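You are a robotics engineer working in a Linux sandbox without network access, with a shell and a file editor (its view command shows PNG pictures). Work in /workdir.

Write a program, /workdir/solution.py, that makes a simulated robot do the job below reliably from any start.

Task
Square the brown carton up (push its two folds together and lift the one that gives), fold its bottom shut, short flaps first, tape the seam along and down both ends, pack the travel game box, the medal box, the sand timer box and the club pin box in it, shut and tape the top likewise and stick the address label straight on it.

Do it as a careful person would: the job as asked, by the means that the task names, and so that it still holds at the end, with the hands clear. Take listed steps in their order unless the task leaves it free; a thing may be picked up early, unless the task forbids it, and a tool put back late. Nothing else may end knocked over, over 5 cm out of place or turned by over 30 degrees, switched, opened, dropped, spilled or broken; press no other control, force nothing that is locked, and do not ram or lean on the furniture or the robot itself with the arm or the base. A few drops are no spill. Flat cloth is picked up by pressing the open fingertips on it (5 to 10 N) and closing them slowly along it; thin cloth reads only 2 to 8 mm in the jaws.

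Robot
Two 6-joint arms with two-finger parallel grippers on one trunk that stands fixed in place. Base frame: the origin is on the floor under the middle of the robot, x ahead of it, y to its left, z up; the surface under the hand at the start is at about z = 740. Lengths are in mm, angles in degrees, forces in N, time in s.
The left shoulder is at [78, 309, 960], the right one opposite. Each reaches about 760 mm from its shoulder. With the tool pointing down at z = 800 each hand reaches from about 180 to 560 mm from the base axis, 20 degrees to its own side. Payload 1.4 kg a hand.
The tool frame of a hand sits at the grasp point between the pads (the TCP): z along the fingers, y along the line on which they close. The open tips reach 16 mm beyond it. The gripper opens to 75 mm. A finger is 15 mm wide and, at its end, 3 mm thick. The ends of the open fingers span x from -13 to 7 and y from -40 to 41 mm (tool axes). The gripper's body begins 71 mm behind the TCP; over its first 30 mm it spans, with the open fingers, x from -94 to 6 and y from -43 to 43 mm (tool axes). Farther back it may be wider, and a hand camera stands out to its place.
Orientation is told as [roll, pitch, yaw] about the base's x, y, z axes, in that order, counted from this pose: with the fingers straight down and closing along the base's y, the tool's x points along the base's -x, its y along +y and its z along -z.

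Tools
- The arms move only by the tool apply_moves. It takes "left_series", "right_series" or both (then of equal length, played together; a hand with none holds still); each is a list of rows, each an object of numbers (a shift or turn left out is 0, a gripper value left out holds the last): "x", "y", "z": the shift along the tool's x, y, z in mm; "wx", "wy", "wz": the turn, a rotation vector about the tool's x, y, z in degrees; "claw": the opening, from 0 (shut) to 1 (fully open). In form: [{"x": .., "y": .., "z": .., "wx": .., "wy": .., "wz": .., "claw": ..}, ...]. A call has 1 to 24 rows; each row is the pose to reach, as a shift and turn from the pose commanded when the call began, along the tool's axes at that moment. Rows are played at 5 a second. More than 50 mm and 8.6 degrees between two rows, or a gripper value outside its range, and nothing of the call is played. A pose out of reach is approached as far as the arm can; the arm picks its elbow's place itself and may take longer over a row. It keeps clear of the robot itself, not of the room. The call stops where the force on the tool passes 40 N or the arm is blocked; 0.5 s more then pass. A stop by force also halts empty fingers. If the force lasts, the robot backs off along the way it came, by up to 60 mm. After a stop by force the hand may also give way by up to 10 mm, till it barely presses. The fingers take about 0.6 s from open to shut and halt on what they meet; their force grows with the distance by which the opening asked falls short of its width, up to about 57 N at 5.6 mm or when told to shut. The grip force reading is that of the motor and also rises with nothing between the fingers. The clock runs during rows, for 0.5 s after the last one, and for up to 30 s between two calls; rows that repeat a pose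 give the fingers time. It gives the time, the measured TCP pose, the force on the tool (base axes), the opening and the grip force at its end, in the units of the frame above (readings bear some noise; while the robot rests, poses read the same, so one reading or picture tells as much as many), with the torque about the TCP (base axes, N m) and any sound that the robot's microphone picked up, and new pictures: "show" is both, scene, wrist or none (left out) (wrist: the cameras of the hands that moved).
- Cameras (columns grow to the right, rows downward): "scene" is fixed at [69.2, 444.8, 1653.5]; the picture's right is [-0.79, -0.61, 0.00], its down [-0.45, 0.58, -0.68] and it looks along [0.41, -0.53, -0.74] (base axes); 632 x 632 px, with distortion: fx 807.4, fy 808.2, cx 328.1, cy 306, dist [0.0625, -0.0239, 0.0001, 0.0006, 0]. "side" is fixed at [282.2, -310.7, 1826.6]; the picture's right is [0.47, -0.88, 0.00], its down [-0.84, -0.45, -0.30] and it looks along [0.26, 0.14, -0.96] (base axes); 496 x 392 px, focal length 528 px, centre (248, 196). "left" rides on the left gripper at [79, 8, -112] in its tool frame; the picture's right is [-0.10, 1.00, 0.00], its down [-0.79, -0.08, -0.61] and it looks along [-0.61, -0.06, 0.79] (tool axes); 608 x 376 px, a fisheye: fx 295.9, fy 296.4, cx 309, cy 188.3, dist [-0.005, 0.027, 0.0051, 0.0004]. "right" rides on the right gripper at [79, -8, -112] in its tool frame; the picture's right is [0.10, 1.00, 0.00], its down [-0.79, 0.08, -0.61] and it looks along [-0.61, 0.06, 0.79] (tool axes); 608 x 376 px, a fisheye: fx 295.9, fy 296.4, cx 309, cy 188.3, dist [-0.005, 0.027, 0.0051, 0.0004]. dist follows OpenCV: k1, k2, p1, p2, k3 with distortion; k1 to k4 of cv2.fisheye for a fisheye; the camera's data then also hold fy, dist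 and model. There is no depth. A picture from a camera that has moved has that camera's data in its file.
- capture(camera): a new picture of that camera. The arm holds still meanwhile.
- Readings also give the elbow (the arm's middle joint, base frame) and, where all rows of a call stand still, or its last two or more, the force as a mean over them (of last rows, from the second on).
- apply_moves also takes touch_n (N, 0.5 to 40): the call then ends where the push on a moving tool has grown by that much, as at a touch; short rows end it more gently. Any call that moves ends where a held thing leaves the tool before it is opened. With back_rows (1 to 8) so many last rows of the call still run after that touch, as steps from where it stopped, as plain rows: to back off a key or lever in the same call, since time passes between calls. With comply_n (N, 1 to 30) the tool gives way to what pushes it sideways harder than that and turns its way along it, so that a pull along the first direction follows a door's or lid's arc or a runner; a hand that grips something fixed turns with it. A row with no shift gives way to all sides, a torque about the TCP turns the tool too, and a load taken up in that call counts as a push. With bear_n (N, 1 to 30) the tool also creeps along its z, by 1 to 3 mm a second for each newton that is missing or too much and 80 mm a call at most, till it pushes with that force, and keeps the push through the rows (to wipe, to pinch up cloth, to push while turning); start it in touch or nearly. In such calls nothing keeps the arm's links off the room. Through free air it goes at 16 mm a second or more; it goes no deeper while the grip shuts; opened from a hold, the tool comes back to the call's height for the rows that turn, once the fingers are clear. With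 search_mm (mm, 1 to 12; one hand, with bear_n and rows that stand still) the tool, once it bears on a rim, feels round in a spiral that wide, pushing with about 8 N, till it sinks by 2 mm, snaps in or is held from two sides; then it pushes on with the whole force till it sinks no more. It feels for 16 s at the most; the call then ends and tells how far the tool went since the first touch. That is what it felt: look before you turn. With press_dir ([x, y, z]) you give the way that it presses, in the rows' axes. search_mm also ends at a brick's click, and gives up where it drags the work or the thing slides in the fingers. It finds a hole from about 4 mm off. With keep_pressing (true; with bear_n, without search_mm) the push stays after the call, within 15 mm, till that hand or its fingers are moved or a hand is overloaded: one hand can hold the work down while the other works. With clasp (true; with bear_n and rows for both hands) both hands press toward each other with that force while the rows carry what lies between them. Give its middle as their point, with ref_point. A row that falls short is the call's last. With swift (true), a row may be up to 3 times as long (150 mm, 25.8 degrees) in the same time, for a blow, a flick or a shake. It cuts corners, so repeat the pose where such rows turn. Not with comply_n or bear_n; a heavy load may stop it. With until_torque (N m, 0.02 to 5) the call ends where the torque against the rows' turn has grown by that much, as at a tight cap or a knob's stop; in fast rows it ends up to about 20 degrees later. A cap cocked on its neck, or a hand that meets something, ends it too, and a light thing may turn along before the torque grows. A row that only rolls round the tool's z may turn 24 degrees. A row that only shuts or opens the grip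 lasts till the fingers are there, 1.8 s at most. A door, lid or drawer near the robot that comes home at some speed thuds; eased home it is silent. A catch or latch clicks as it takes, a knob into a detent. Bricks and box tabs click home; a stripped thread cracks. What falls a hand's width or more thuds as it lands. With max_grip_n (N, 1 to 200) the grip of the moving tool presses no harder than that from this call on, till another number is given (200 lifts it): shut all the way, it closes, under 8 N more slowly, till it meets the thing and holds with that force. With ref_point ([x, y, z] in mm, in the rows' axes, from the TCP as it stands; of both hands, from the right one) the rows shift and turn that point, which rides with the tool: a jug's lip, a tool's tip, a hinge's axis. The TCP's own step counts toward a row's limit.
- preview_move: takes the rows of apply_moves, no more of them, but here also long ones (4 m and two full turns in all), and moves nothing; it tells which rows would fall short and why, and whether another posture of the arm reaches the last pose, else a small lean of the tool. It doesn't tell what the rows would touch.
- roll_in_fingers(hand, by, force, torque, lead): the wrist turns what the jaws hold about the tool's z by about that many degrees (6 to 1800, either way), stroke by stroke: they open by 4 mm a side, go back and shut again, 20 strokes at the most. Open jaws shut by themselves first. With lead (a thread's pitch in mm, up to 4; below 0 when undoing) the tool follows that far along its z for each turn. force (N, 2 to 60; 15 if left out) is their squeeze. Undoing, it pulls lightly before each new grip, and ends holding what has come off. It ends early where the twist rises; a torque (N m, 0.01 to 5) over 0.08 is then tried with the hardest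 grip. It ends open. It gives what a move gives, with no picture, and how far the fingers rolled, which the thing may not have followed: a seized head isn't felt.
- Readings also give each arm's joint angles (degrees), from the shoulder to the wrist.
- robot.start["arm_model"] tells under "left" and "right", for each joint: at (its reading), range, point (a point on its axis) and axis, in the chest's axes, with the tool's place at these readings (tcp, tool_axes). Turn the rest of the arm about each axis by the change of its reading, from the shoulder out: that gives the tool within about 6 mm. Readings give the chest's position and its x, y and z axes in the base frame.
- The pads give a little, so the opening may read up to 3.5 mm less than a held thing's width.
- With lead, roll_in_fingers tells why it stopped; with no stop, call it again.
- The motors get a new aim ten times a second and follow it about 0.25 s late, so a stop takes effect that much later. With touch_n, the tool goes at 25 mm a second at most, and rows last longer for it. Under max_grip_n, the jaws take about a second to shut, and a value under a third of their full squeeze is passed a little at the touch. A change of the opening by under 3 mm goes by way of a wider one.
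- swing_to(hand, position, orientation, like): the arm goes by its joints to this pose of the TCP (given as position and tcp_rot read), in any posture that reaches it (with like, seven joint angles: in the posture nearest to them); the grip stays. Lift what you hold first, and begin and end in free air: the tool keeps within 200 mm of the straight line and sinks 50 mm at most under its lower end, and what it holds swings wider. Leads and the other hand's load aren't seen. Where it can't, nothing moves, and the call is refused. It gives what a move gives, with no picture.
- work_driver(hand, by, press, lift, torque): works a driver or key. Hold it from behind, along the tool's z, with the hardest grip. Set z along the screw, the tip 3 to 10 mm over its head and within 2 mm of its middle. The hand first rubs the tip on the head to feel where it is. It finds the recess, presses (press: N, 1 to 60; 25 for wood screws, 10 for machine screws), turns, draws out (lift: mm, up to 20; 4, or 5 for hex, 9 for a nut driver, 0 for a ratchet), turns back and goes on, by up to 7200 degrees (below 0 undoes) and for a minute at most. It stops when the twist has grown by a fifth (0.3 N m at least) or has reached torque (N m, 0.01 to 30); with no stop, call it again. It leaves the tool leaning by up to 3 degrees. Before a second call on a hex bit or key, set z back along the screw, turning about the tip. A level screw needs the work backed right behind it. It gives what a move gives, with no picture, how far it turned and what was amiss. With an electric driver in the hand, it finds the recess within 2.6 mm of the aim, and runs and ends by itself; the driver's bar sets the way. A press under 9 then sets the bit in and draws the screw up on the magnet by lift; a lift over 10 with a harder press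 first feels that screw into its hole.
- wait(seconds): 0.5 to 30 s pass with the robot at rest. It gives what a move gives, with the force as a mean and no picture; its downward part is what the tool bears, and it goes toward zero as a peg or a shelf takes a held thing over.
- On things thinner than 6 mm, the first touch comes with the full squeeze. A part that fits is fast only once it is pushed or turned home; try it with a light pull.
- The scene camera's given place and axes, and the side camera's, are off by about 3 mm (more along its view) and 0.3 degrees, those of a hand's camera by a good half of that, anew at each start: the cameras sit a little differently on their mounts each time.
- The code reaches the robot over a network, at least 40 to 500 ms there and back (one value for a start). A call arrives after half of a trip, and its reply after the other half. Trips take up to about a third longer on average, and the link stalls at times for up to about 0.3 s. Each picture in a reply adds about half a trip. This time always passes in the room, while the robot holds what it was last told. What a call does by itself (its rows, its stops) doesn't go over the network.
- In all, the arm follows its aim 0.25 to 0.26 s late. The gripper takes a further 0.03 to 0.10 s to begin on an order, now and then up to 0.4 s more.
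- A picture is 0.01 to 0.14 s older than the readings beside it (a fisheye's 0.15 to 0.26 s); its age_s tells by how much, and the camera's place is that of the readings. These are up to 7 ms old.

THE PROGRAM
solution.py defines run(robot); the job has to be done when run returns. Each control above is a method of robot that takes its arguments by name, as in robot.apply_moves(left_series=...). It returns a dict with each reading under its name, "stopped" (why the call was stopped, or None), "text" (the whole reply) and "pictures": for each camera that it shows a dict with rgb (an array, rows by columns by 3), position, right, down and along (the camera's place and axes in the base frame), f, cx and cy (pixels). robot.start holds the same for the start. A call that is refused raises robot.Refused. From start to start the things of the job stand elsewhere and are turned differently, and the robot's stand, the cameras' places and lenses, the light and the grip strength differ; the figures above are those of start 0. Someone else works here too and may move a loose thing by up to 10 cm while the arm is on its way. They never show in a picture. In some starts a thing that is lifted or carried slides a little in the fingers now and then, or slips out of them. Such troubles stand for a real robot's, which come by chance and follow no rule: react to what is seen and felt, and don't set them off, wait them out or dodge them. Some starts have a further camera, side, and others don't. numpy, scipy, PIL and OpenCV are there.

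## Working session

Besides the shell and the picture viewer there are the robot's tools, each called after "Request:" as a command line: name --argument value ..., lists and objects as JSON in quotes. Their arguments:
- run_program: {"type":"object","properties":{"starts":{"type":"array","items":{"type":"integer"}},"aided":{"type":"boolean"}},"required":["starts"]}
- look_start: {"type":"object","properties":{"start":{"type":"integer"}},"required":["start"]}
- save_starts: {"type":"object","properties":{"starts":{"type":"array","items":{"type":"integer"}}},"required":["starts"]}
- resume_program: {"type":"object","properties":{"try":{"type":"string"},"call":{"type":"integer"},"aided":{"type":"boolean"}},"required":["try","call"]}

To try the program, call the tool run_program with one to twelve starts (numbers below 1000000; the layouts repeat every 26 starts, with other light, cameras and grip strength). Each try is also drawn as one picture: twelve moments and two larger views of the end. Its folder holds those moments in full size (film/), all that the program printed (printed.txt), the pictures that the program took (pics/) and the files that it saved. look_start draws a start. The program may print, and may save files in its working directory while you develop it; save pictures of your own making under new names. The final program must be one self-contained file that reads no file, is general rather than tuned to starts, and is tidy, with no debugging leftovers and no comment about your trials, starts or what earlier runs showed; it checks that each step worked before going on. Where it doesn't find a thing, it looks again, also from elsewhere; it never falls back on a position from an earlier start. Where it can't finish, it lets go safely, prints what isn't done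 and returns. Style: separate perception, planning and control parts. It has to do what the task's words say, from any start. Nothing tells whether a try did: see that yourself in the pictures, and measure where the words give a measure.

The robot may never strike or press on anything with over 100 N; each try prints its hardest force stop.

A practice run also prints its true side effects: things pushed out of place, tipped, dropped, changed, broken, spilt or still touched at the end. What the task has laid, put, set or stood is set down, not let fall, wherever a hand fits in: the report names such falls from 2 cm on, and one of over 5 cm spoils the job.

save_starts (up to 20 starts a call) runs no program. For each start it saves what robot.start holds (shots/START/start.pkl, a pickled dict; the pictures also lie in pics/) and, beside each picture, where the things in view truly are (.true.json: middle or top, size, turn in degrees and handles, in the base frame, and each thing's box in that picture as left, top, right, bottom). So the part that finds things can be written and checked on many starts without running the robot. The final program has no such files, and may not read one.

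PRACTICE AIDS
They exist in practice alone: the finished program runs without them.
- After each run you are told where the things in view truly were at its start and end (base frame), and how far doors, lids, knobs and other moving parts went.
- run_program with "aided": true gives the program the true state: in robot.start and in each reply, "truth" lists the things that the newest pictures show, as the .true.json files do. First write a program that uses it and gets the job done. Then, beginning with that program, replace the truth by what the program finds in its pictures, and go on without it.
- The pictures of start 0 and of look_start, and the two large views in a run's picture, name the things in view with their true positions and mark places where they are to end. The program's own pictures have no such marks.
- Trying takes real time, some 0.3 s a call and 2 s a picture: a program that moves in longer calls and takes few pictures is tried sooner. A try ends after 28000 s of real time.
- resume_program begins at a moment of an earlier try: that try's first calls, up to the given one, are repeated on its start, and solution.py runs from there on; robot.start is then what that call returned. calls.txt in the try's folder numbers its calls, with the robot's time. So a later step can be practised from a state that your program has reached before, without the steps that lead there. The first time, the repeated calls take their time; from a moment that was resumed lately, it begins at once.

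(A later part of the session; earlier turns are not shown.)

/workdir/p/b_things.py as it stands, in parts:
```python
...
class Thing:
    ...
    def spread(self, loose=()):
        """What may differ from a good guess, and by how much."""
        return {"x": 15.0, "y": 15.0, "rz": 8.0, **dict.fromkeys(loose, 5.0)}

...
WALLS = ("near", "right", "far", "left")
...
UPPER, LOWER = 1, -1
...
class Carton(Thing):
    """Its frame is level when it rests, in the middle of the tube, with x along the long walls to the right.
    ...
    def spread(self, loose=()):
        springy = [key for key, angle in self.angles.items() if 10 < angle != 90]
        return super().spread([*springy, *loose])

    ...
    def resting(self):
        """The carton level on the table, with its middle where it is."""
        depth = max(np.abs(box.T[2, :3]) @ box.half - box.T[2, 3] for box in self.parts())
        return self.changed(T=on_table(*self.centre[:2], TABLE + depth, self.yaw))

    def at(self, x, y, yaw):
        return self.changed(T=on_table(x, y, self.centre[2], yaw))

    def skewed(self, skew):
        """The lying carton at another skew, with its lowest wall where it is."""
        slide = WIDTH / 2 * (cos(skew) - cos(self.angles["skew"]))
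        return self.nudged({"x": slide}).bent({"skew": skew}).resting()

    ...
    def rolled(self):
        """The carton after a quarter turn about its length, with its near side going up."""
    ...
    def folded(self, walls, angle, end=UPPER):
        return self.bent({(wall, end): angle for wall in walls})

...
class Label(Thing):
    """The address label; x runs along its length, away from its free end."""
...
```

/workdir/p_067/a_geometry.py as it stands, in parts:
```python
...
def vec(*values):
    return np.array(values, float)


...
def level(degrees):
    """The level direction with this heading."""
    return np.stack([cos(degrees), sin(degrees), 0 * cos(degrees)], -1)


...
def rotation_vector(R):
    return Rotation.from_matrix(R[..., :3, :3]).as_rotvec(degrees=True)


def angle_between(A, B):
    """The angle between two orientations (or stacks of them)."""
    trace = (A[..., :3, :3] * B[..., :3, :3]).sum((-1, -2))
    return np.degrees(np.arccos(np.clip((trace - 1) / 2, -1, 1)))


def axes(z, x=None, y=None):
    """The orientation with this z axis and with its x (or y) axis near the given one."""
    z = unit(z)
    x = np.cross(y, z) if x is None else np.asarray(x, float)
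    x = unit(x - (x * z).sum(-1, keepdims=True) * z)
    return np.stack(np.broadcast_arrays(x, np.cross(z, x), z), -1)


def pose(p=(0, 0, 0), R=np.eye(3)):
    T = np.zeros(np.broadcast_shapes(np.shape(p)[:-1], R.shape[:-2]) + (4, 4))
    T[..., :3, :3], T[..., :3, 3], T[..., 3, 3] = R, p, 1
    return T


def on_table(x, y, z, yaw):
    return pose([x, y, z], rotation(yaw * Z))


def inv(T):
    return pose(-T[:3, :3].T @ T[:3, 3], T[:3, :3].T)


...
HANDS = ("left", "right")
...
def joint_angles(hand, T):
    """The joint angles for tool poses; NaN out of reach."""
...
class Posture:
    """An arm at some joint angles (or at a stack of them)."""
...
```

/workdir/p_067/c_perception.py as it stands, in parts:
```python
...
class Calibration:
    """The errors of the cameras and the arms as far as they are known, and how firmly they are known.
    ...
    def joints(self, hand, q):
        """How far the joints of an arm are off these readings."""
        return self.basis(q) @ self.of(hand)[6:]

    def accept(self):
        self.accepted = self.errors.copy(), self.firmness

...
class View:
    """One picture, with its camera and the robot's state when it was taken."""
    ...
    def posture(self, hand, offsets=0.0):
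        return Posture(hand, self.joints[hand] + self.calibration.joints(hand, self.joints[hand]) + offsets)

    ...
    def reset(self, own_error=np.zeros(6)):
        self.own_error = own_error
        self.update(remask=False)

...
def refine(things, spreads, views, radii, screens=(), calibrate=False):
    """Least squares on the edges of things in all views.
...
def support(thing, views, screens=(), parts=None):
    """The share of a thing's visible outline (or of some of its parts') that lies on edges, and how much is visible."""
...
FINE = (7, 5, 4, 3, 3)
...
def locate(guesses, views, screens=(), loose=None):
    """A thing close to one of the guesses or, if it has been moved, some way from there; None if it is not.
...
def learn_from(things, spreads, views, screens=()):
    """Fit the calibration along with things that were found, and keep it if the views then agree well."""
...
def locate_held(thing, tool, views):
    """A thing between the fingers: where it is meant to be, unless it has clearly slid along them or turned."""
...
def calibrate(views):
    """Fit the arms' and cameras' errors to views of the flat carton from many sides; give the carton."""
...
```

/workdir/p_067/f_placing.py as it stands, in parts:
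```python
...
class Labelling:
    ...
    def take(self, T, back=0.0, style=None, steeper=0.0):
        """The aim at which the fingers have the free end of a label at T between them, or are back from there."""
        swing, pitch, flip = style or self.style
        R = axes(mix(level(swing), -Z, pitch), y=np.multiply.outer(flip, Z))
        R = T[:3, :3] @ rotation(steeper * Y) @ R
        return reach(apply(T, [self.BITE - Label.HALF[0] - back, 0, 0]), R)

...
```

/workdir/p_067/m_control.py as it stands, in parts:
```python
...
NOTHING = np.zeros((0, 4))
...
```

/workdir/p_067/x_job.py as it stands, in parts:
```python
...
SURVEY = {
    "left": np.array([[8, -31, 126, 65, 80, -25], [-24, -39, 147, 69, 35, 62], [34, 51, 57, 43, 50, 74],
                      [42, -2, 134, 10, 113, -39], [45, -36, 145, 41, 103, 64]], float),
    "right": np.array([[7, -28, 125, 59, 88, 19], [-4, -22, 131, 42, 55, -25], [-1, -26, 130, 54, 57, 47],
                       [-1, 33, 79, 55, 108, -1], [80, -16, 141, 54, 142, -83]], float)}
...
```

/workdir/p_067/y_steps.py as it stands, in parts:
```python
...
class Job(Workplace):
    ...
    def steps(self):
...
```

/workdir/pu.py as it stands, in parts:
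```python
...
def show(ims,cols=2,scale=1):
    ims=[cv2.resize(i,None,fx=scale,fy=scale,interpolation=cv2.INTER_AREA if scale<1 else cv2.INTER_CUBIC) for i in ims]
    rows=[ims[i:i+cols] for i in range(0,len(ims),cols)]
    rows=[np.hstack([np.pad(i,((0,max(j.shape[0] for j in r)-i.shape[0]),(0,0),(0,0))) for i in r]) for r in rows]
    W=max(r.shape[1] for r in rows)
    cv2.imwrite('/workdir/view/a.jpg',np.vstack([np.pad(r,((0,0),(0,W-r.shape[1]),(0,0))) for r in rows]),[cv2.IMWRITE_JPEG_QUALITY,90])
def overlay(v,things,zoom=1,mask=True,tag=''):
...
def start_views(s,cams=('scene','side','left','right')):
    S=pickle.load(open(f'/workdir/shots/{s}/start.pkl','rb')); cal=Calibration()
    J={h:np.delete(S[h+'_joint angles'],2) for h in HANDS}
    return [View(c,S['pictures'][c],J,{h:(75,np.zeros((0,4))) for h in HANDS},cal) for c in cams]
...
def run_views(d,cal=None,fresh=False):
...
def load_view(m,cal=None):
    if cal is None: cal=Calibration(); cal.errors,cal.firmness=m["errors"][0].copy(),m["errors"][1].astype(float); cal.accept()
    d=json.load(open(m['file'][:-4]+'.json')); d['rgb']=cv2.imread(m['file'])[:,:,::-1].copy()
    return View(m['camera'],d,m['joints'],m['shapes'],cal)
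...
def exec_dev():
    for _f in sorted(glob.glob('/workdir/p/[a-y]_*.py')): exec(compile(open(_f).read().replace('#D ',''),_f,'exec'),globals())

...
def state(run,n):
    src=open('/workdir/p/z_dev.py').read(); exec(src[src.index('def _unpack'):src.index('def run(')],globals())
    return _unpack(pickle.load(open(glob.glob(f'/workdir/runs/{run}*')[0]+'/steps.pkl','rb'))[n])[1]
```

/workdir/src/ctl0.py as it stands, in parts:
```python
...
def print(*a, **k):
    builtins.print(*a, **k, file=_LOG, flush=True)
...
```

```bash
cd /workdir; cat util.py | head -70; cat t_lab.py | head -40; cat runs/068_start210/pics/977_right.json; ls runs/068_start210/pics/*.png | head -40 | xargs -n1 basename | tr '\n' ' '; grep -n "def find_things" -A36 p/y_*.py p/x_*.py | cut -d- -f3-; grep -n "def joint_angles" -A8 p/*.py | cut -d- -f3-; grep -n "def __init__" -A22 p/m_*.py | cut -d- -f2-; sed -n 1,50p p/x_*.py
```

```text
import sys,os,json,glob,pickle
_s=open('/workdir/src/ctl0.py').read().replace('_LOG = open("log.txt", "a")','_LOG = sys.stdout')
exec(open('/workdir/src/geom.py').read()+open('/workdir/src/body.py').read()+_s+open('/workdir/src/edge0.py').read())
def loadpic(f):
    d=json.load(open(f[:-4]+'.json'));d['rgb']=cv2.imread(f)[:,:,::-1].copy();return d
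def trueview(f,err=ERR19):
    v=View(loadpic(f));h=f[:-4].split('_')[-1]
    if h in HANDS:
        T=v.T@inv(CAMERA_IN_TOOL[h]);q=solve_arm(h,T)[0]
        v.T=arm_frames(h,q+err[h])[0]@CAMERA_IN_TOOL[h]
    return v
def ortho(v,F,xr,yr,s=3,grid=10):
    xs=np.arange(xr[0],xr[1],1/s);ys=np.arange(yr[1],yr[0],-1/s)
    P=np.stack([*np.meshgrid(xs,ys),np.zeros((len(ys),len(xs)))],-1)
    uv=v.project(apply(F,P)).astype(np.float32)
    im=cv2.remap(v.rgb[:,:,::-1].copy(),uv[...,0],uv[...,1],cv2.INTER_CUBIC)
    im=(255*(im/255.)**0.7).astype(np.uint8)
    for x in range(int(np.ceil(xr[0]/grid))*grid,xr[1],grid):
        for y in range(int(np.ceil(yr[0]/grid))*grid,yr[1],grid):
            cv2.circle(im,(int((x-xr[0])*s),int((yr[1]-y)*s)),2 if x%50==0 and y%50==0 else 1,(255,0,0),-1)
        if x%50==0: cv2.putText(im,str(x),(int((x-xr[0])*s),12),0,.4,(255,0,0))
    for y in range(int(np.ceil(yr[0]/50))*50,yr[1],50): cv2.putText(im,str(y),(0,int((yr[1]-y)*s)),0,.4,(255,0,0))
    return im
def show(ims,cols=2):
    rows=[ims[i:i+cols] for i in range(0,len(ims),cols)]
    rows=[np.hstack([np.pad(i,((0,max(j.shape[0] for j in r)-i.shape[0]),(0,0),(0,0))) for i in r]) for r in rows]
    W=max(r.shape[1] for r in rows)
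    cv2.imwrite('/workdir/view/a.jpg',np.vstack([np.pad(r,((0,0),(0,W-r.shape[1]),(0,0))) for r in rows]),[cv2.IMWRITE_JPEG_QUALITY,92])
exec(open('/workdir/src/x1.py').read()+open('/workdir/src/vk.py').read())
from pu import *
exec_dev()
ims=[]
for run,n0,nl,ne in (('055_start27',800,810,832),('055_start42',856,866,891)):
    st=state(run,n0); label=st['things'][LABEL]; carton=st['things'][CARTON]
    plan=Labelling(label,carton,[TRUNK,TABLE_TOP])
    grasp=inv(label.T)@plan.take(label.T,steeper=-plan.style[1]).T
    for n in (nl+1,nl+5):
      for turn,sh in ((0,0),(15,0),(-20,8),(0,12)):
        m=meta(run,n); m['shapes']={h:(o,np.zeros((0,4))) for h,(o,b) in m['shapes'].items()}; v=[load_view(m)]
        q=m['joints']['left']; T=Posture('left',q+v[0].calibration.joints('left',q)).tool
        L0=label.changed(T=T@inv(grasp))
        T2=T@pose([0,0,sh],rotation(turn*Y))
        L=label.changed(T=T2@inv(grasp))
        S=locate_held(L,T2,v); D=inv(L0.T)@S.T
        print(run,n,turn,sh,'->',D[:3,3],rotation_vector(D))
        if turn==0==sh: ims.append(overlay(v[0],[S],tag=n))
show(ims,2,.8)
{"position": [390.5, -138.9, 996.1], "right": [0.9871, 0.1555, -0.0372], "down": [0.1104, -0.4948, 0.8619], "along": [0.1156, -0.855, -0.5056], "f": 295.9, "cx": 309.0, "cy": 188.3, "fy": 296.4, "dist": [-0.005, 0.027, 0.0051, 0.0004], "model": "fisheye", "age_s": 0.24}000_left.png 000_right.png 000_scene.png 000_side.png 003_scene.png 004_side.png 005_left.png 006_right.png 010_left.png 013_left.png 015_left.png 018_left.png 022_right.png 024_right.png 027_right.png 030_right.png 036_scene.png 037_left.png 038_left.png 046_left.png 055_scene.png 056_left.png 058_scene.png 059_left.png 060_left.png 069_left.png 076_scene.png 077_left.png 082_scene.png 083_left.png 084_right.png 131_scene.png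 132_left.png 133_right.png 139_scene.png 140_left.png 141_right.png 151_scene.png 152_left.png 153_right.png p/a_geometry.py:193:def joint_angles(hand, T):
    """The joint angles for tool poses; NaN out of reach."""
    R, z = T[..., :3, :3], T[..., :3, 2]
    wrist = T[..., :3, 3] + R @ WRIST_IN_TOOL - ARM_BASE[hand]
    azimuth = np.degrees(np.arctan2(wrist[..., 1], wrist[..., 0]))
    out = level(azimuth)
    aside = np.degrees(np.arcsin(np.clip((z * level(azimuth + 90)).sum(-1), -1, 1)))
    pitch = np.degrees(np.arctan2(z[..., 2], (z * out).sum(-1)))
    ahead = norm(wrist[..., :2]) - SHOULDER_OUT - WRIST_LINK * cos(pitch)
18:    def __init__(self, robot, calibration):
        self.robot, self.calibration = robot, calibration
        self.reading, self.sounds = robot.start, ""
        self.cramped = False                                    # whether the robot has kept an arm off its body
        self.load = {hand: Load() for hand in HANDS}
        self.command, self.aim, self.lead, self.bias = {}, {}, {}, {}
        self.adrift = set()                                     # hands whose commanded pose is only roughly known
        self.mounts = {view.camera: view.mount for view in self.views(robot.start["pictures"])}
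        for hand in HANDS:
            self.restart(hand)

    def measured(self, hand):
        roll_pitch_yaw = Rotation.from_euler("xyz", self.reading[hand + "_tcp_rot"], degrees=True)
        return pose(self.reading[hand + "_position"], roll_pitch_yaw.as_matrix() @ FINGERS_DOWN)

    def restart(self, hand):
        """Take the measured pose as the commanded one, as the robot does after a stop."""
        self.command[hand], self.aim[hand] = self.measured(hand), Aim(self.tool(hand))
        self.lead[hand], self.bias[hand] = np.zeros(6), np.zeros(3)

    def anchor(self, hand):
        """With the hand at rest in free air, tell its commanded pose from its readings, if that is in doubt."""
        if hand in self.adrift:
# =============================================================================
# THE JOB: looking, picking and placing
# =============================================================================
# Joint angles from which the hands' cameras see the table from many sides. The first of each is its rest.
SURVEY = {
    "left": np.array([[8, -31, 126, 65, 80, -25], [-24, -39, 147, 69, 35, 62], [34, 51, 57, 43, 50, 74],
                      [42, -2, 134, 10, 113, -39], [45, -36, 145, 41, 103, 64]], float),
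    "right": np.array([[7, -28, 125, 59, 88, 19], [-4, -22, 131, 42, 55, -25], [-1, -26, 130, 54, 57, 47],
                       [-1, 33, 79, 55, 108, -1], [80, -16, 141, 54, 142, -83]], float)}
UNSEEN = [TRUNK, Box(pose([0, 0, TABLE]), vec(2000, 2000, 100)), Box(pose([1150, 0, TABLE]), vec(500, 2000, 300))]
ANY_SKEW, ANY_FLAP = range(10, 131, 8), range(-20, 102, 3)
Held = namedtuple("Held", "name grasp width")


def flaps(walls, values=ANY_FLAP):
    return {(wall, UPPER): values for wall in walls}


class Workplace:
    """Keeps track of the things on the table and in the hands."""

    def __init__(self, robot):
        self.calibration = Calibration()
        self.arms = Arms(robot, self.calibration)
        self.table = Table(0.0, None, UNSEEN)
        self.things, self.packed, self.held = {}, {}, {}
        self.doubts = {}                                        # for a thing: other states that it may be in
        self.lost = set()                                       # things that are to be searched for
        self.homes = {}                                         # things as they lay when they were first taken
        self.leeway = 0.0                                       # more room to be kept from the trunk

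    @property
    def carton(self):
        return self.things[CARTON]

    def screens(self, *without):
        """The boxes of what stands on the table."""
        without += tuple(held.name for held in self.held.values() if held.name != LABEL)
        return [box for name, thing in self.things.items() if name not in without for box in thing.obstacles()]

    def boxes(self, *without):
        return [TRUNK._replace(half=TRUNK.half + self.leeway), TABLE_TOP] + self.table.walls + self.screens(*without)

    def look_around(self, offset):
        """Views of the table from many sides, with the arms' joints off their usual angles by this much."""
        def visit(hand, q):
            self.arms.travel(hand, Aim(Posture(hand, q).tool), UNSEEN, opening=0)

        for hand in HANDS:
            visit(hand, SURVEY[hand][0] + offset)
```

```bash
cd /workdir && cat pu.py; sed -n 50,87p p/x_*.py; grep -n "^class Carton" -A60 p/b_*.py | cut -d- -f2- | head -110; ls runs/068_start210/pics/*.png | xargs -n1 basename | sort -n | tail -32 | tr '\n' ' '; grep -n "^EYE\|^MOUNT\|EYE =" p/*.py
```

```text
import sys,os,json,glob,pickle,time
def log(*a): print(*a)
for _f in sorted(glob.glob('/workdir/p/[a-y]_*.py')): exec(compile(open(_f).read().replace('#D ','' if os.environ.get('D') and _f[11] in os.environ['D'] else '#'),_f,'exec'))
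np.set_printoptions(precision=1,suppress=True,linewidth=180)
def show(ims,cols=2,scale=1):
    ims=[cv2.resize(i,None,fx=scale,fy=scale,interpolation=cv2.INTER_AREA if scale<1 else cv2.INTER_CUBIC) for i in ims]
    rows=[ims[i:i+cols] for i in range(0,len(ims),cols)]
    rows=[np.hstack([np.pad(i,((0,max(j.shape[0] for j in r)-i.shape[0]),(0,0),(0,0))) for i in r]) for r in rows]
    W=max(r.shape[1] for r in rows)
    cv2.imwrite('/workdir/view/a.jpg',np.vstack([np.pad(r,((0,0),(0,W-r.shape[1]),(0,0))) for r in rows]),[cv2.IMWRITE_JPEG_QUALITY,90])
def overlay(v,things,zoom=1,mask=True,tag=''):
    im=cv2.resize(v.rgb[:,:,::-1].copy(),None,fx=zoom,fy=zoom,interpolation=cv2.INTER_CUBIC)
    if mask:
        cs,_=cv2.findContours(np.uint8(v.blind),cv2.RETR_LIST,cv2.CHAIN_APPROX_SIMPLE); cv2.drawContours(im,[(c*zoom).astype(np.int32) for c in cs],-1,(255,255,0),1)
    for t in things:
        if t is None: continue
        for u in (v.project(outline(t,v).points)+.5)*zoom-.5:
            if np.abs(u).max()<3000: cv2.circle(im,(int(u[0]*8),int(u[1]*8)),7,(255,0,255),-1,cv2.LINE_AA,3)
    cv2.putText(im,str(tag),(4,16),0,.55,(0,0,255),2)
    return im
def start_views(s,cams=('scene','side','left','right')):
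    S=pickle.load(open(f'/workdir/shots/{s}/start.pkl','rb')); cal=Calibration()
    J={h:np.delete(S[h+'_joint angles'],2) for h in HANDS}
    return [View(c,S['pictures'][c],J,{h:(75,np.zeros((0,4))) for h in HANDS},cal) for c in cams]
def start_truth(s):
    T={}
    for c in ('scene','side','left','right'): T.update({t['name']:t for t in json.load(open(f'/workdir/shots/{s%26}/pics/000_{c}.true.json'))['things']})
    return T
def true_place(T,n):
    if n not in T: return None
    t=T[n]; c=vec(*t['centre']); yaw=t['yaw']
    if n=='brown carton': c=c+75*level(yaw)
    if n=='address label': yaw+=90
    return c,yaw
def err(thing,T,n):
    if thing is None: return 'NONE'.ljust(12)
    p=true_place(T,n)
    if p is None: return '?'.ljust(12)
    d=thing.centre-p[0]; return f"{d[0]:3.0f},{d[1]:3.0f},{wrap(thing.yaw-p[1],180 if 'box' in n else 360):3.0f} "
def run_views(d,cal=None,fresh=False):
    d=glob.glob(f'/workdir/runs/{d}*')[0]; out=[]; f=open(d+'/views.pkl','rb'); metas=[]
    while True:
        try: metas.append(pickle.load(f))
        except EOFError: break
    files=sorted(p for p in glob.glob(d+'/pics/*.png') if not os.path.basename(p).startswith('000'))
    files.sort(key=lambda p:int(os.path.basename(p).split('_')[0]))
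    for m,p in zip(metas,files[-len(metas):] if len(files)>=len(metas) else files):
        assert p.endswith(m['camera']+'.png'),(p,m['camera']); m['file']=p
    return metas
def load_view(m,cal=None):
    if cal is None: cal=Calibration(); cal.errors,cal.firmness=m["errors"][0].copy(),m["errors"][1].astype(float); cal.accept()
    d=json.load(open(m['file'][:-4]+'.json')); d['rgb']=cv2.imread(m['file'])[:,:,::-1].copy()
    return View(m['camera'],d,m['joints'],m['shapes'],cal)
def cached44(s):
    o=pickle.load(open('/workdir/cache44.pkl','rb'))[s]; M=run_views(f'044_start{s}'); cal=Calibration(); cal.errors=o['err']; V=[load_view(m,cal) for m in M]
    for v,e in zip(V,o['own']): v.own_error=e; v.update()
    return V,Carton(0,0,0).changed(T=o['c']),Gun(o['g']),Label(o['l'])
def exec_dev():
    for _f in sorted(glob.glob('/workdir/p/[a-y]_*.py')): exec(compile(open(_f).read().replace('#D ',''),_f,'exec'),globals())

def meta(run,n): return [m for m in run_views(run) if m['n']==n][0]
def pic(run,n): return cv2.imread(meta(run,n)['file'])
def views_at(run,n):
    M=run_views(run); first=[m for m in M if m['n']==n][0]['first']; M=[m for m in M if m['first']==first]
    v=load_view(M[0]); return [v]+[load_view(m,v.calibration) for m in M[1:]]
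def state(run,n):
    src=open('/workdir/p/z_dev.py').read(); exec(src[src.index('def _unpack'):src.index('def run(')],globals())
    return _unpack(pickle.load(open(glob.glob(f'/workdir/runs/{run}*')[0]+'/steps.pkl','rb'))[n])[1]
            visit(hand, SURVEY[hand][0] + offset)
        views = self.arms.look("scene", "side", *HANDS)
        for hand in HANDS:
            for q in SURVEY[hand][1:]:
                visit(hand, q + offset)
                views += self.arms.look(hand)
            visit(hand, SURVEY[hand][0])
        return views

    def survey(self):
        """Learn the arms' and cameras' errors, and find everything."""
        for offset in (0, 8, -8):
            views = self.look_around(offset * vec(1, 0, 0, 0, 1, 3))
            things = {CARTON: calibrate(views)}
            for names in ((GUN, LABEL), Item.SIZES) if things[CARTON] else ():
                screens = [box for thing in things.values() if thing for box in thing.obstacles()] * (GUN in things)
                things.update({name: find(name, views, screens) for name in names})
            #D for name, thing in things.items(): log(name, thing and (thing.centre, round(thing.yaw, 1)))
            if all(things.values()):
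                break
        else:
            raise Trouble("not to be seen: " + ", ".join(name for name, thing in things.items() if not thing))
        self.things = dict(zip(things, learn_from(list(things.values()), [thing.spread() for thing in things.values()], views)))
        self.table = find_table(views, self.screens())
        #D log("edge", self.table.edge, "walls", [int(w.T[0, 3] - 155) for w in self.table.walls], self.calibration.of("left")[:12], self.calibration.of("right")[:12])

    def watch(self, target, hands=HANDS, aside=30.0, span=330.0, clear_of=NOTHING):
        """Take those of the hands that are empty to where their cameras see a place, clear of some balls."""
        for hand in (hand for hand in hands if hand not in self.held):
            way = mix(level(heading(target - ARM_BASE[hand]) - SIDE[hand] * aside), -Z, 50)
            balls = np.vstack([self.arms.balls(OTHER[hand]), clear_of])
            aim = viewpoint(hand, target, way, span, self.arms.joints(hand), self.boxes(), balls)
            self.place_hands({hand: aim}, {hand: FULL_OPENING})

    def withdraw(self, hand):
        """Take a hand back to its own side."""
        self.arms.travel(hand, Aim(Posture(hand, PARKED).tool), self.boxes())

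75:class Carton(Thing):
    """Its frame is level when it rests, in the middle of the tube, with x along the long walls to the right.

    Standing, the tube's axis is z and the flaps (wall, UPPER) are on top. Lying, the "near" wall is on the
    table and the UPPER flaps point along y. "skew" is the angle between a long and a short wall.
    """

    LEAST_SUPPORT = 0.56

    def __init__(self, x, y, yaw):
        super().__init__(on_table(x, y, 0, yaw), {"skew": 2.0, **{(w, e): 0.0 for w in WALLS for e in (UPPER, LOWER)}})
        self.lying, self.rolls = True, 0
        self.T = self.resting().T

    def panels(self):
        """Walls and flaps by name, as boxes in the carton's frame; a panel's z points inward."""
        across = WIDTH / 2 * level(self.angles["skew"])
        corners = [LENGTH / 2 * a * X + b * across for a, b in ((-1, -1), (1, -1), (1, 1), (-1, 1))]
        tube = pose(R=np.column_stack([X, Z, Y]) if self.lying else np.eye(3))
        panels = {}
        for wall, a, b in zip(WALLS, corners, corners[1:] + corners[:1]):
            along, half, height = tube[:3, :3] @ unit(b - a), norm(b - a) / 2, HALF_WALL[wall]
            inward = tube[:3, :3] @ vec(a[1] - b[1], b[0] - a[0], 0) / (2 * half)
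            middle, up = tube[:3, :3] @ (a + b) / 2, tube[:3, 2]
            panels[wall] = Box(pose(middle - inward * BOARD / 2, np.column_stack([along, up, inward])),
                               vec(half, height, BOARD / 2))
            for end in (UPPER, LOWER):
                c, s = cos(self.angles[wall, end]), sin(self.angles[wall, end])
                out, face = c * end * up + s * inward, c * inward - s * end * up
                panels[wall, end] = Box(pose(middle + end * height * up + out * FLAP / 2 - face * BOARD / 2,
                                             np.column_stack([along, out, face])), vec(half - 2.5, FLAP / 2, BOARD / 2))
        return panels

    def parts(self):
        return list(self.panels().values())

    def spread(self, loose=()):
        springy = [key for key, angle in self.angles.items() if 10 < angle != 90]
        return super().spread([*springy, *loose])

    def nudged(self, steps):
        carton = super().nudged(steps)
        return carton.bent({"skew": max(1.0, carton.angles["skew"])}).resting() if self.lying and "skew" in steps else carton

    def resting(self):
        """The carton level on the table, with its middle where it is."""
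        depth = max(np.abs(box.T[2, :3]) @ box.half - box.T[2, 3] for box in self.parts())
        return self.changed(T=on_table(*self.centre[:2], TABLE + depth, self.yaw))

    def at(self, x, y, yaw):
        return self.changed(T=on_table(x, y, self.centre[2], yaw))

    def skewed(self, skew):
        """The lying carton at another skew, with its lowest wall where it is."""
        slide = WIDTH / 2 * (cos(skew) - cos(self.angles["skew"]))
        return self.nudged({"x": slide}).bent({"skew": skew}).resting()

    def sheared(self, skew):
        """The standing carton at another skew, with its short walls facing as before."""
        return self.at(*self.centre[:2], self.yaw + self.angles["skew"] - skew).bent({"skew": skew})

865_right.png 868_scene.png 869_right.png 875_right.png 878_right.png 886_right.png 902_right.png 905_right.png 918_scene.png 919_left.png 920_scene.png 921_left.png 924_left.png 927_right.png 937_scene.png 938_right.png 946_right.png 954_scene.png 955_right.png 959_scene.png 960_left.png 961_right.png 962_left.png 970_scene.png 971_right.png 976_scene.png 977_right.png 978_left.png 996_scene.png 997_right.png 998_scene.png 999_right.png p/e_strokes.py:10:EYE, SIGHT = vec(79, 0, -112), unit(vec(-0.49, 0, 0.87))        # a hand's camera, and its clearest line of sight
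```

```bash
cd /workdir && cat > t_lab2.py <<'E'
from pu import *
exec_dev()
import multiprocessing as mp
_log=log
def log(*a): pass
S0=start_views(0); MOUNT={v.camera:v.mount for v in S0}
def pics(run):
    fs=[p for p in glob.glob(f'/workdir/runs/{run}/pics/*.png') if not os.path.basename(p).startswith('000')]
    return sorted(fs,key=lambda p:int(os.path.basename(p).split('_')[0]))
def cam(p): return p[:-4].split('_')[-1]
def load(p):
    d=json.load(open(p[:-4]+'.json')); d['rgb']=cv2.imread(p)[:,:,::-1].copy(); return d
def q_of(p):
    d=json.load(open(p[:-4]+'.json')); return joint_angles(cam(p),pose(d['position'],axes(d['along'],x=d['right']))@inv(MOUNT[cam(p)]))
def mk(p,J,cal,op=0): return View(cam(p),load(p),J,{h:(op,NOTHING) for h in HANDS},cal)
TRUE={'068_start208':((676,70,0),-134,-47,(408,-243),(483,-160)),'068_start209':((611,100,2),-136,-47,(376,-249),(462,-165)),'068_start210':((557,58,23),-129,-46,(393,-238),(468,-157)),'068_start211':((574,48,26),-136,-47,(388,-260),(466,-172))}
def prep(run):
    fs=pics(run); cal=Calibration(); rest={h:SURVEY[h][0] for h in HANDS}; V=[]; cnt={'left':0,'right':0}
    for p in fs:
        c=cam(p)
        if c in HANDS: cnt[c]+=1
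        V.append(mk(p,{**rest,**({c:q_of(p)} if c in HANDS else {})},cal))
        if cnt['right']==5: break
    flat=calibrate(V); cal.accept()
    i=max(k for k,p in enumerate(fs) if cam(p)=='left'); trio=fs[i-2:i+1]
    j=max(k for k,p in enumerate(fs[:i]) if cam(p)=='left')
    J={cam(p):q_of(p) for p in trio if cam(p) in HANDS}
    V=[mk(p,J,cal) for p in trio]
    (lx,ly,lyaw),fy,cy,lp,cp=TRUE[run]
    label=Label(on_table(lx,ly,815,lyaw)); c=vec(*cp,0)-75*level(cy+90)
    carton=Carton(0,0,0).skewed(90).rolled().folded(WALLS,90,LOWER).resting().folded(WALLS,90).at(c[0],c[1],cy)
    carton=locate([carton],V); carton,=learn_from([carton],[carton.spread()],V)
    plan=object.__new__(Labelling); q=q_of(fs[j]); T=Posture('left',q+cal.joints('left',q)).tool
    opts=[(a,b,f) for a in range(-40,41,10) for b in range(15,36,5) for f in (-1,1)]
    plan.style=list(min(opts,key=lambda s:angle_between(plan.take(label.T,45,s).T,T)))
    plan.straight_grasp=plan.take(pose(),steeper=-plan.style[1]).T
    pickle.dump(dict(trio=trio,J=J,err=cal.errors,firm=cal.firmness,carton=carton.T,style=plan.style,grasp=plan.straight_grasp,true=fy+90-cy),open(f'/tmp/lab_{run}.pkl','wb'))
    return run,plan.style,carton.yaw,cy
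if __name__=='__main__':
    for r in mp.Pool(4).map(prep,list(TRUE)): print(r)
E
time OMP_NUM_THREADS=1 timeout 200 python3 t_lab2.py
cat > t_lab3.py <<'E'
from t_lab2 import *
def cases():
    for run in TRUE:
        o=pickle.load(open(f'/tmp/lab_{run}.pkl','rb')); cal=Calibration(); cal.errors,cal.firmness=o['err'],o['firm']; cal.accept()
        V=[mk(p,o['J'],cal) for p in o['trio']]
        yield run,V,o['grasp'],o['true']
    for run in ('066_start200','066_start202','066_start203','067_start204','067_start205','067_start206','067_start207'):
        M=run_views(run); i=max(k for k,m in enumerate(M) if m['camera']=='left'); 
        saved=pickle.load(open(f'/workdir/runs/{run}/steps.pkl','rb')); st=state(run,max(saved))
        ms=[{**m,'shapes':{h:(o,NOTHING) for h,(o,b) in m['shapes'].items()}} for m in M[i-2:i+1]]
        v=load_view(ms[0]); V=[v]+[load_view(m,v.calibration) for m in ms[1:]]
        l=[x for x in open(f'/workdir/runs/{run}/log.txt') if '   label (' in x][0]
        yield run,V,st['labelling'].straight_grasp,float(l.split('),')[1].split(')')[0])-float(l.split()[-1])
if __name__=='__main__':
    ims=[]
    for run,V,grasp,true in cases():
        T=V[0].posture('left').tool; L=Label(T@inv(grasp)); use=[v for v in V if v.camera!='left']
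        S=locate_held(L,T,use); D=inv(L.T)@S.T
        for v in use: v.reset()
        S2,=refine([S],[{'x':6,'y':6,'rz':6,'z':2,'rx':2,'ry':4}],use,FINE); D2=inv(L.T)@S2.T
        print(run,f'true {true:.1f}',D[:3,3],rotation_vector(D),f'{support(S,use)[0]:.2f} |',D2[:3,3],rotation_vector(D2),np.round(support(S2,use),2),[round(support(S2,[v])[0],2) for v in use])
        ims.append(overlay([v for v in V if v.camera=='right'][0],[L,S2],tag=run))
    show(ims,3,1)
E
time OMP_NUM_THREADS=1 timeout 200 python3 t_lab3.py
```

```text
('068_start208', [0, 20, 1], -47.03554449092621, -47)
('068_start209', [0, 20, 1], -47.241508397987644, -47)
('068_start210', [10, 35, 1], -46.51558716534662, -46)
('068_start211', [0, 30, 1], -47.02779865169628, -47)
068_start208 true 3.0 [0. 0. 0.] [0. 0. 0.] 0.38 | [1.7 1.  0.2] [-0.1 -0.1 -0.1] [ 0.5 79. ] [0.0, np.float64(0.46)]
068_start209 true 1.0 [0. 0. 0.] [0. 0. 0.] 0.46 | [ 2.7 -0.9  0.2] [0.7 2.8 3.4] [ 0.6 90. ] [np.float64(0.43), np.float64(0.62)]
068_start210 true 7.0 [-0.1  0.1 -0.5] [-0.9  0.3  0.1] 0.67 | [ 0.8 -1.4 -0.8] [-0.7  0.6  3.4] [ 0.7 84. ] [np.float64(0.63), np.float64(0.74)]
068_start211 true 1.0 [ 0.4 -0.5 -0.8] [ 1.3  2.1 -0.2] 0.77 | [ 4.1 -1.4 -2. ] [0.9 2.3 1.2] [ 0.9 86. ] [np.float64(1.0), np.float64(0.87)]
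066_start200 true -2.3 [0. 0. 0.] [-0. -0.  0.] 0.62 | [ 2.1  1.8 -1.7] [1.5 0.8 2.2] [ 0.7 89. ] [np.float64(0.7), np.float64(0.71)]
066_start202 true 0.3 [0. 0. 0.] [0. 0. 0.] 0.34 | [-1.   0.4  0.5] [-0.1  2.2  1.8] [ 0.4 89. ] [np.float64(0.93), np.float64(0.31)]
066_start203 true -2.0 [0. 0. 0.] [0. 0. 0.] 0.41 | [ 0.8 -0.5 -0.4] [-0.2  0.4  2.7] [ 0.4 86. ] [np.float64(1.0), np.float64(0.34)]
067_start204 true 0.4 [ 0.2 -8.5  1. ] [ 0.6  2.2 -0.3] 0.85 | [-0.8 -9.1  1.9] [ 0.8  4.  -0.4] [  0.9 104. ] [np.float64(0.95), np.float64(0.88)]
067_start205 true -1.1 [-8.5  1.4 -0.2] [-1.   0.7 -4.2] 0.76 | [-8.1  2.4 -0.5] [-1.7  1.3 -4.9] [ 0.8 83. ] [np.float64(0.33), np.float64(0.85)]
067_start206 true -0.4 [0. 0. 0.] [0. 0. 0.] 0.33 | [1.6 1.7 0.2] [ 0.1 -0.3  4.5] [ 0.4 91. ] [np.float64(0.56), np.float64(0.35)]
067_start207 true 0.0 [0. 0. 0.] [0. 0. 0.] 0.27 | [ 3.2  1.9 -0.6] [1.1 0.5 0.9] [ 0.5 82. ] [np.float64(1.0), np.float64(0.49)]
real	0m7.370s
user	0m13.530s
sys	0m0.555s

real	0m3.447s
user	0m3.369s
sys	0m0.124s
```

View /workdir/view/a.jpg

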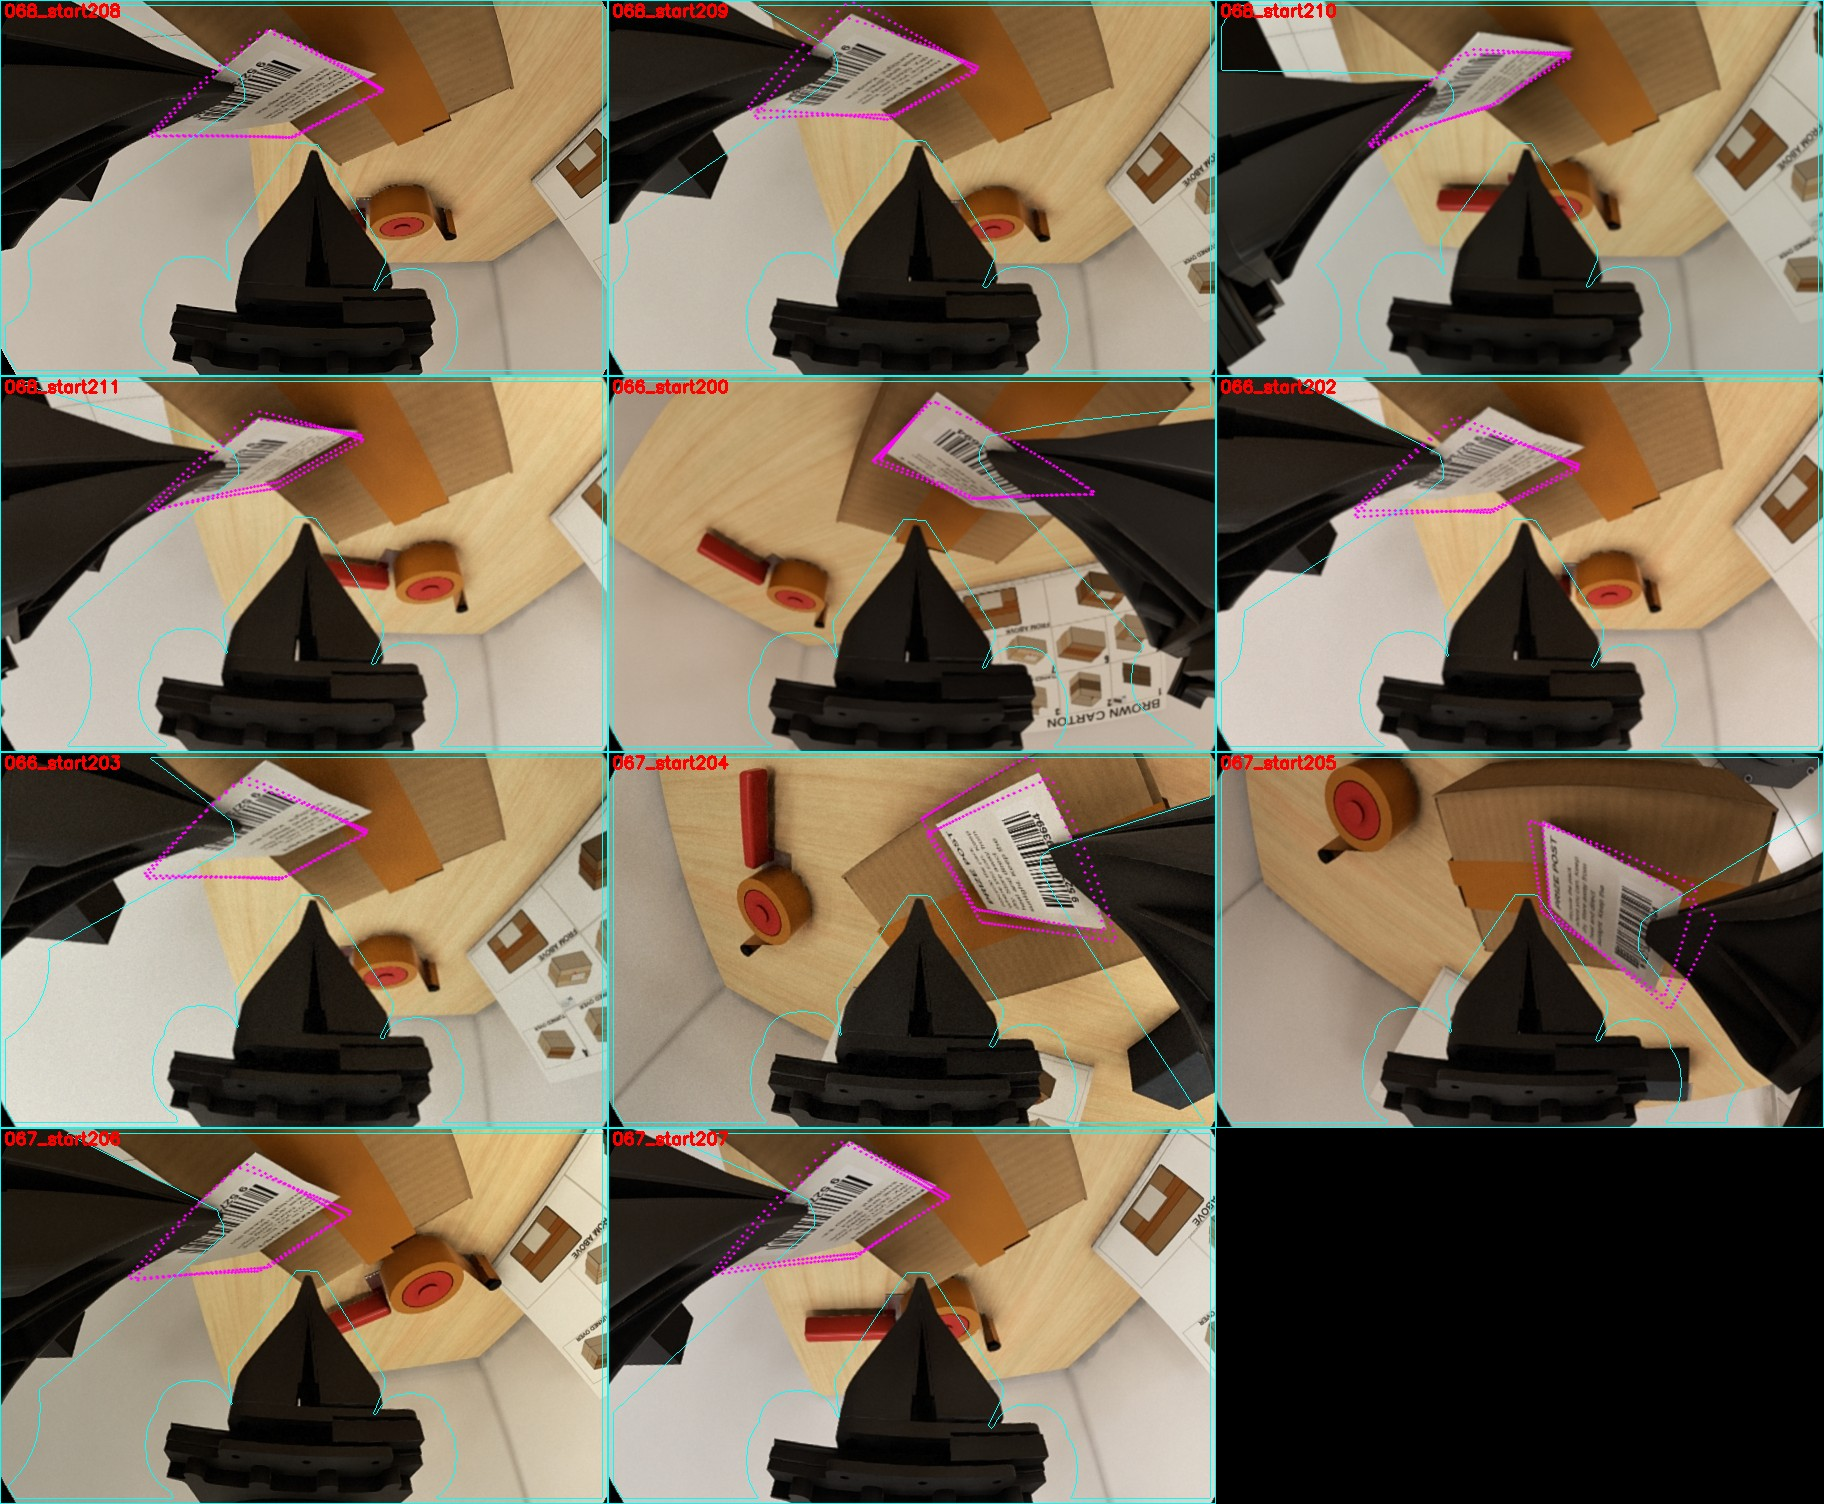

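```bash
cd /workdir && cat > t_lab4.py <<'E'
from pu import *
exec_dev()
for d in sorted(glob.glob('/workdir/runs/0[4-6]*')):
    if not os.path.exists(d+'/steps.pkl') or not os.path.exists(d+'/log.txt'): continue
    l=[x for x in open(d+'/log.txt') if '   label (' in x]
    if not l: continue
    run=os.path.basename(d); saved=pickle.load(open(d+'/steps.pkl','rb'))
    try: st=state(run,max(saved)); print(run,st['labelling'].style,f"{float(l[0].split('),')[1].split(')')[0])-float(l[0].split()[-1]):.1f}",l[0][l[0].index(') ['):][:50].strip())
    except Exception as e: print(run,'?',repr(e)[:60])
E
OMP_NUM_THREADS=1 timeout 100 python3 t_lab4.py; grep -n "^def choose" -A45 p/*.py | cut -d- -f3-; cat D.sh; sed -n 1,200p dry.py | grep -n "label\|Label" 
```

```text
057_start86 [np.float64(0.0), np.float64(20.0), np.float64(1.0)] -0.2 ) ['[378.0, -241.0, 845.0] -137.0'] [ 371.8 -246.2
058_start104 [np.float64(0.0), np.float64(20.0), np.float64(1.0)] -0.2 ) ['[397.0, -251.0, 846.0] -138.0'] [ 395.1 -248.
059_start107 [np.float64(0.0), np.float64(30.0), np.float64(1.0)] 0.2 ) ['[379.0, -247.0, 845.0] -137.0'] [ 381.  -241.1
059_start109 [np.float64(0.0), np.float64(20.0), np.float64(1.0)] 0.5 ) ['[386.0, -236.0, 845.0] -137.0'] [ 377.9 -238.9
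059_start113 [np.float64(0.0), np.float64(20.0), np.float64(1.0)] -0.6 ) ['[399.0, -240.0, 845.0] -136.0'] [ 397.2 -238.6
063_start108 [np.float64(0.0), np.float64(20.0), np.float64(1.0)] 0.8 ) ['[382.0, -241.0, 845.0] -138.0'] [ 391.  -242.2
063_start111 [np.float64(0.0), np.float64(25.0), np.float64(-1.0)] -0.3 ) ['[376.0, -238.0, 845.0] -137.0'] [ 376.3 -242.5
063_start115 [np.float64(0.0), np.float64(20.0), np.float64(1.0)] 0.8 ) ['[397.0, -241.0, 845.0] -134.0'] [ 386.6 -244.
063_start116 [np.float64(0.0), np.float64(25.0), np.float64(1.0)] 0.1 ) ['[387.0, -246.0, 845.0] -136.0'] [ 385.7 -244.9
066_start200 [np.float64(-30.0), np.float64(25.0), np.float64(-1.0)] -2.3 ) [] [ 374.  -247.3  848. ] -49.12765057233856
066_start202 [np.float64(0.0), np.float64(20.0), np.float64(1.0)] 0.3 ) [] [ 381.9 -247.3  848. ] -47.83743967646102
066_start203 [np.float64(-10.0), np.float64(20.0), np.float64(1.0)] -2.0 ) [] [ 375.  -261.5  848. ] -46.60061450837813
067_start204 [np.float64(0.0), np.float64(25.0), np.float64(-1.0)] 0.4 ) [] [ 379.1 -253.   848. ] -48.34433164858544
067_start205 [np.float64(0.0), np.float64(20.0), np.float64(1.0)] -1.1 ) [] [ 383. -254.  848.] -47.61747226532657
067_start206 [np.float64(0.0), np.float64(20.0), np.float64(1.0)] -0.4 ) [] [ 379.  -251.4  848. ] -46.466890286515536
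067_start207 [np.float64(0.0), np.float64(25.0), np.float64(1.0)] 0.0 ) [] [ 381.6 -244.1  848. ] -48.09400076372258
p/e_strokes.py:43:def choose(hand, stages, cost, opening=0.0, other_arm=(), needed=ROOM_NEEDED):
    """The cheapest of many ways to do a stroke, allowing for joint limits and for room.

    Each stage is an aim, which holds one pose for each way, and the boxes that are about then. The result also has
    the arm's balls at each stage, and other_arm is the same of the other arm.
    """
    q = joint_angles(hand, np.stack([aim.T for aim, _ in stages], 1))
    margin = joint_margin(q).min(1)
    cost = np.where(margin > MARGIN_NEEDED, cost + 1.5 * np.maximum(0, MARGIN_WANTED - margin), np.inf)
    order, shape = np.argsort(cost)[:np.isfinite(cost).sum()], working_shape(hand, opening)
    best, least = None, np.inf
    for first in range(0, len(order), 60):
        ways = order[first:first + 60]
        room = np.full(len(ways), ROOM_WANTED)
        for k, (_, boxes) in enumerate(stages):
            open_ = (room > needed) & (cost[ways] + 3 * (ROOM_WANTED - room) < least)
            ways, room = ways[open_], room[open_]
            if len(ways):
                room = np.minimum(room, room_of(hand, q[ways, k], shape, boxes, other_arm[k % len(other_arm)] if len(other_arm) else ()))
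        for way, total in zip(ways, np.where(room > needed, cost[ways] + 3 * (ROOM_WANTED - room), np.inf)):
            best, least = (way, total) if total < least else (best, least)
    if best is None:
        raise Trouble(f"the {hand} hand has no room or no reach")
    #D LAST.append((hand, int(least), int(margin[best]), int(min(room_of(hand, q[best, k][None], shape, b, other_arm[k % len(other_arm)] if len(other_arm) else ())[0] for k, (_, b) in enumerate(stages)))))
    return Choice(best, least, whole_arm(hand, q[best], hand_balls(hand, opening)))


def cheapest(options, plan, enough=None):
    """The option whose plan costs least, and that plan. The search may end once there are enough plans."""
    plans, trouble = [], Trouble("there is no way to do it")
    for option in options:
        try:
            plans.append((option, plan(option)))
        except Trouble as failure:
            trouble = failure
        if len(plans) == enough:
            break
    if not plans:
        raise trouble
    return min(plans, key=lambda pair: pair[1].cost)


#D LAST = []
def viewpoint(hand, target, way, span, near, boxes, other_arm):
    """An aim from which a hand's camera sees the target from about this far and this way, near some joint angles."""
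    R = ORIENTATIONS[ORIENTATIONS @ SIGHT @ way > cos(50)]
#!/bin/bash
# D.sh 'list': dry runs on two cores
cd /workdir; export OMP_NUM_THREADS=1
timeout 560 python3 dry.py "list(${1:-range(26)})[0::2]" > d0.txt 2>&1 &
timeout 560 python3 dry.py "list(${1:-range(26)})[1::2]" > d1.txt 2>&1; wait
sort -n d0.txt d1.txt | sed 's/  */ /g; s/<lambda>>//; s/cheapest>//g; s/Trouble//; s/(405,-205, -52)//' | cut -c1-${W:-260}
20:shows_label=lambda *a:1; locate=lambda g,*a:g[0]
37:    job.things={CARTON:th['carton'],GUN:th['gun'],LABEL:th['label'],**{n:th[n] for n in Item.SIZES}}
```

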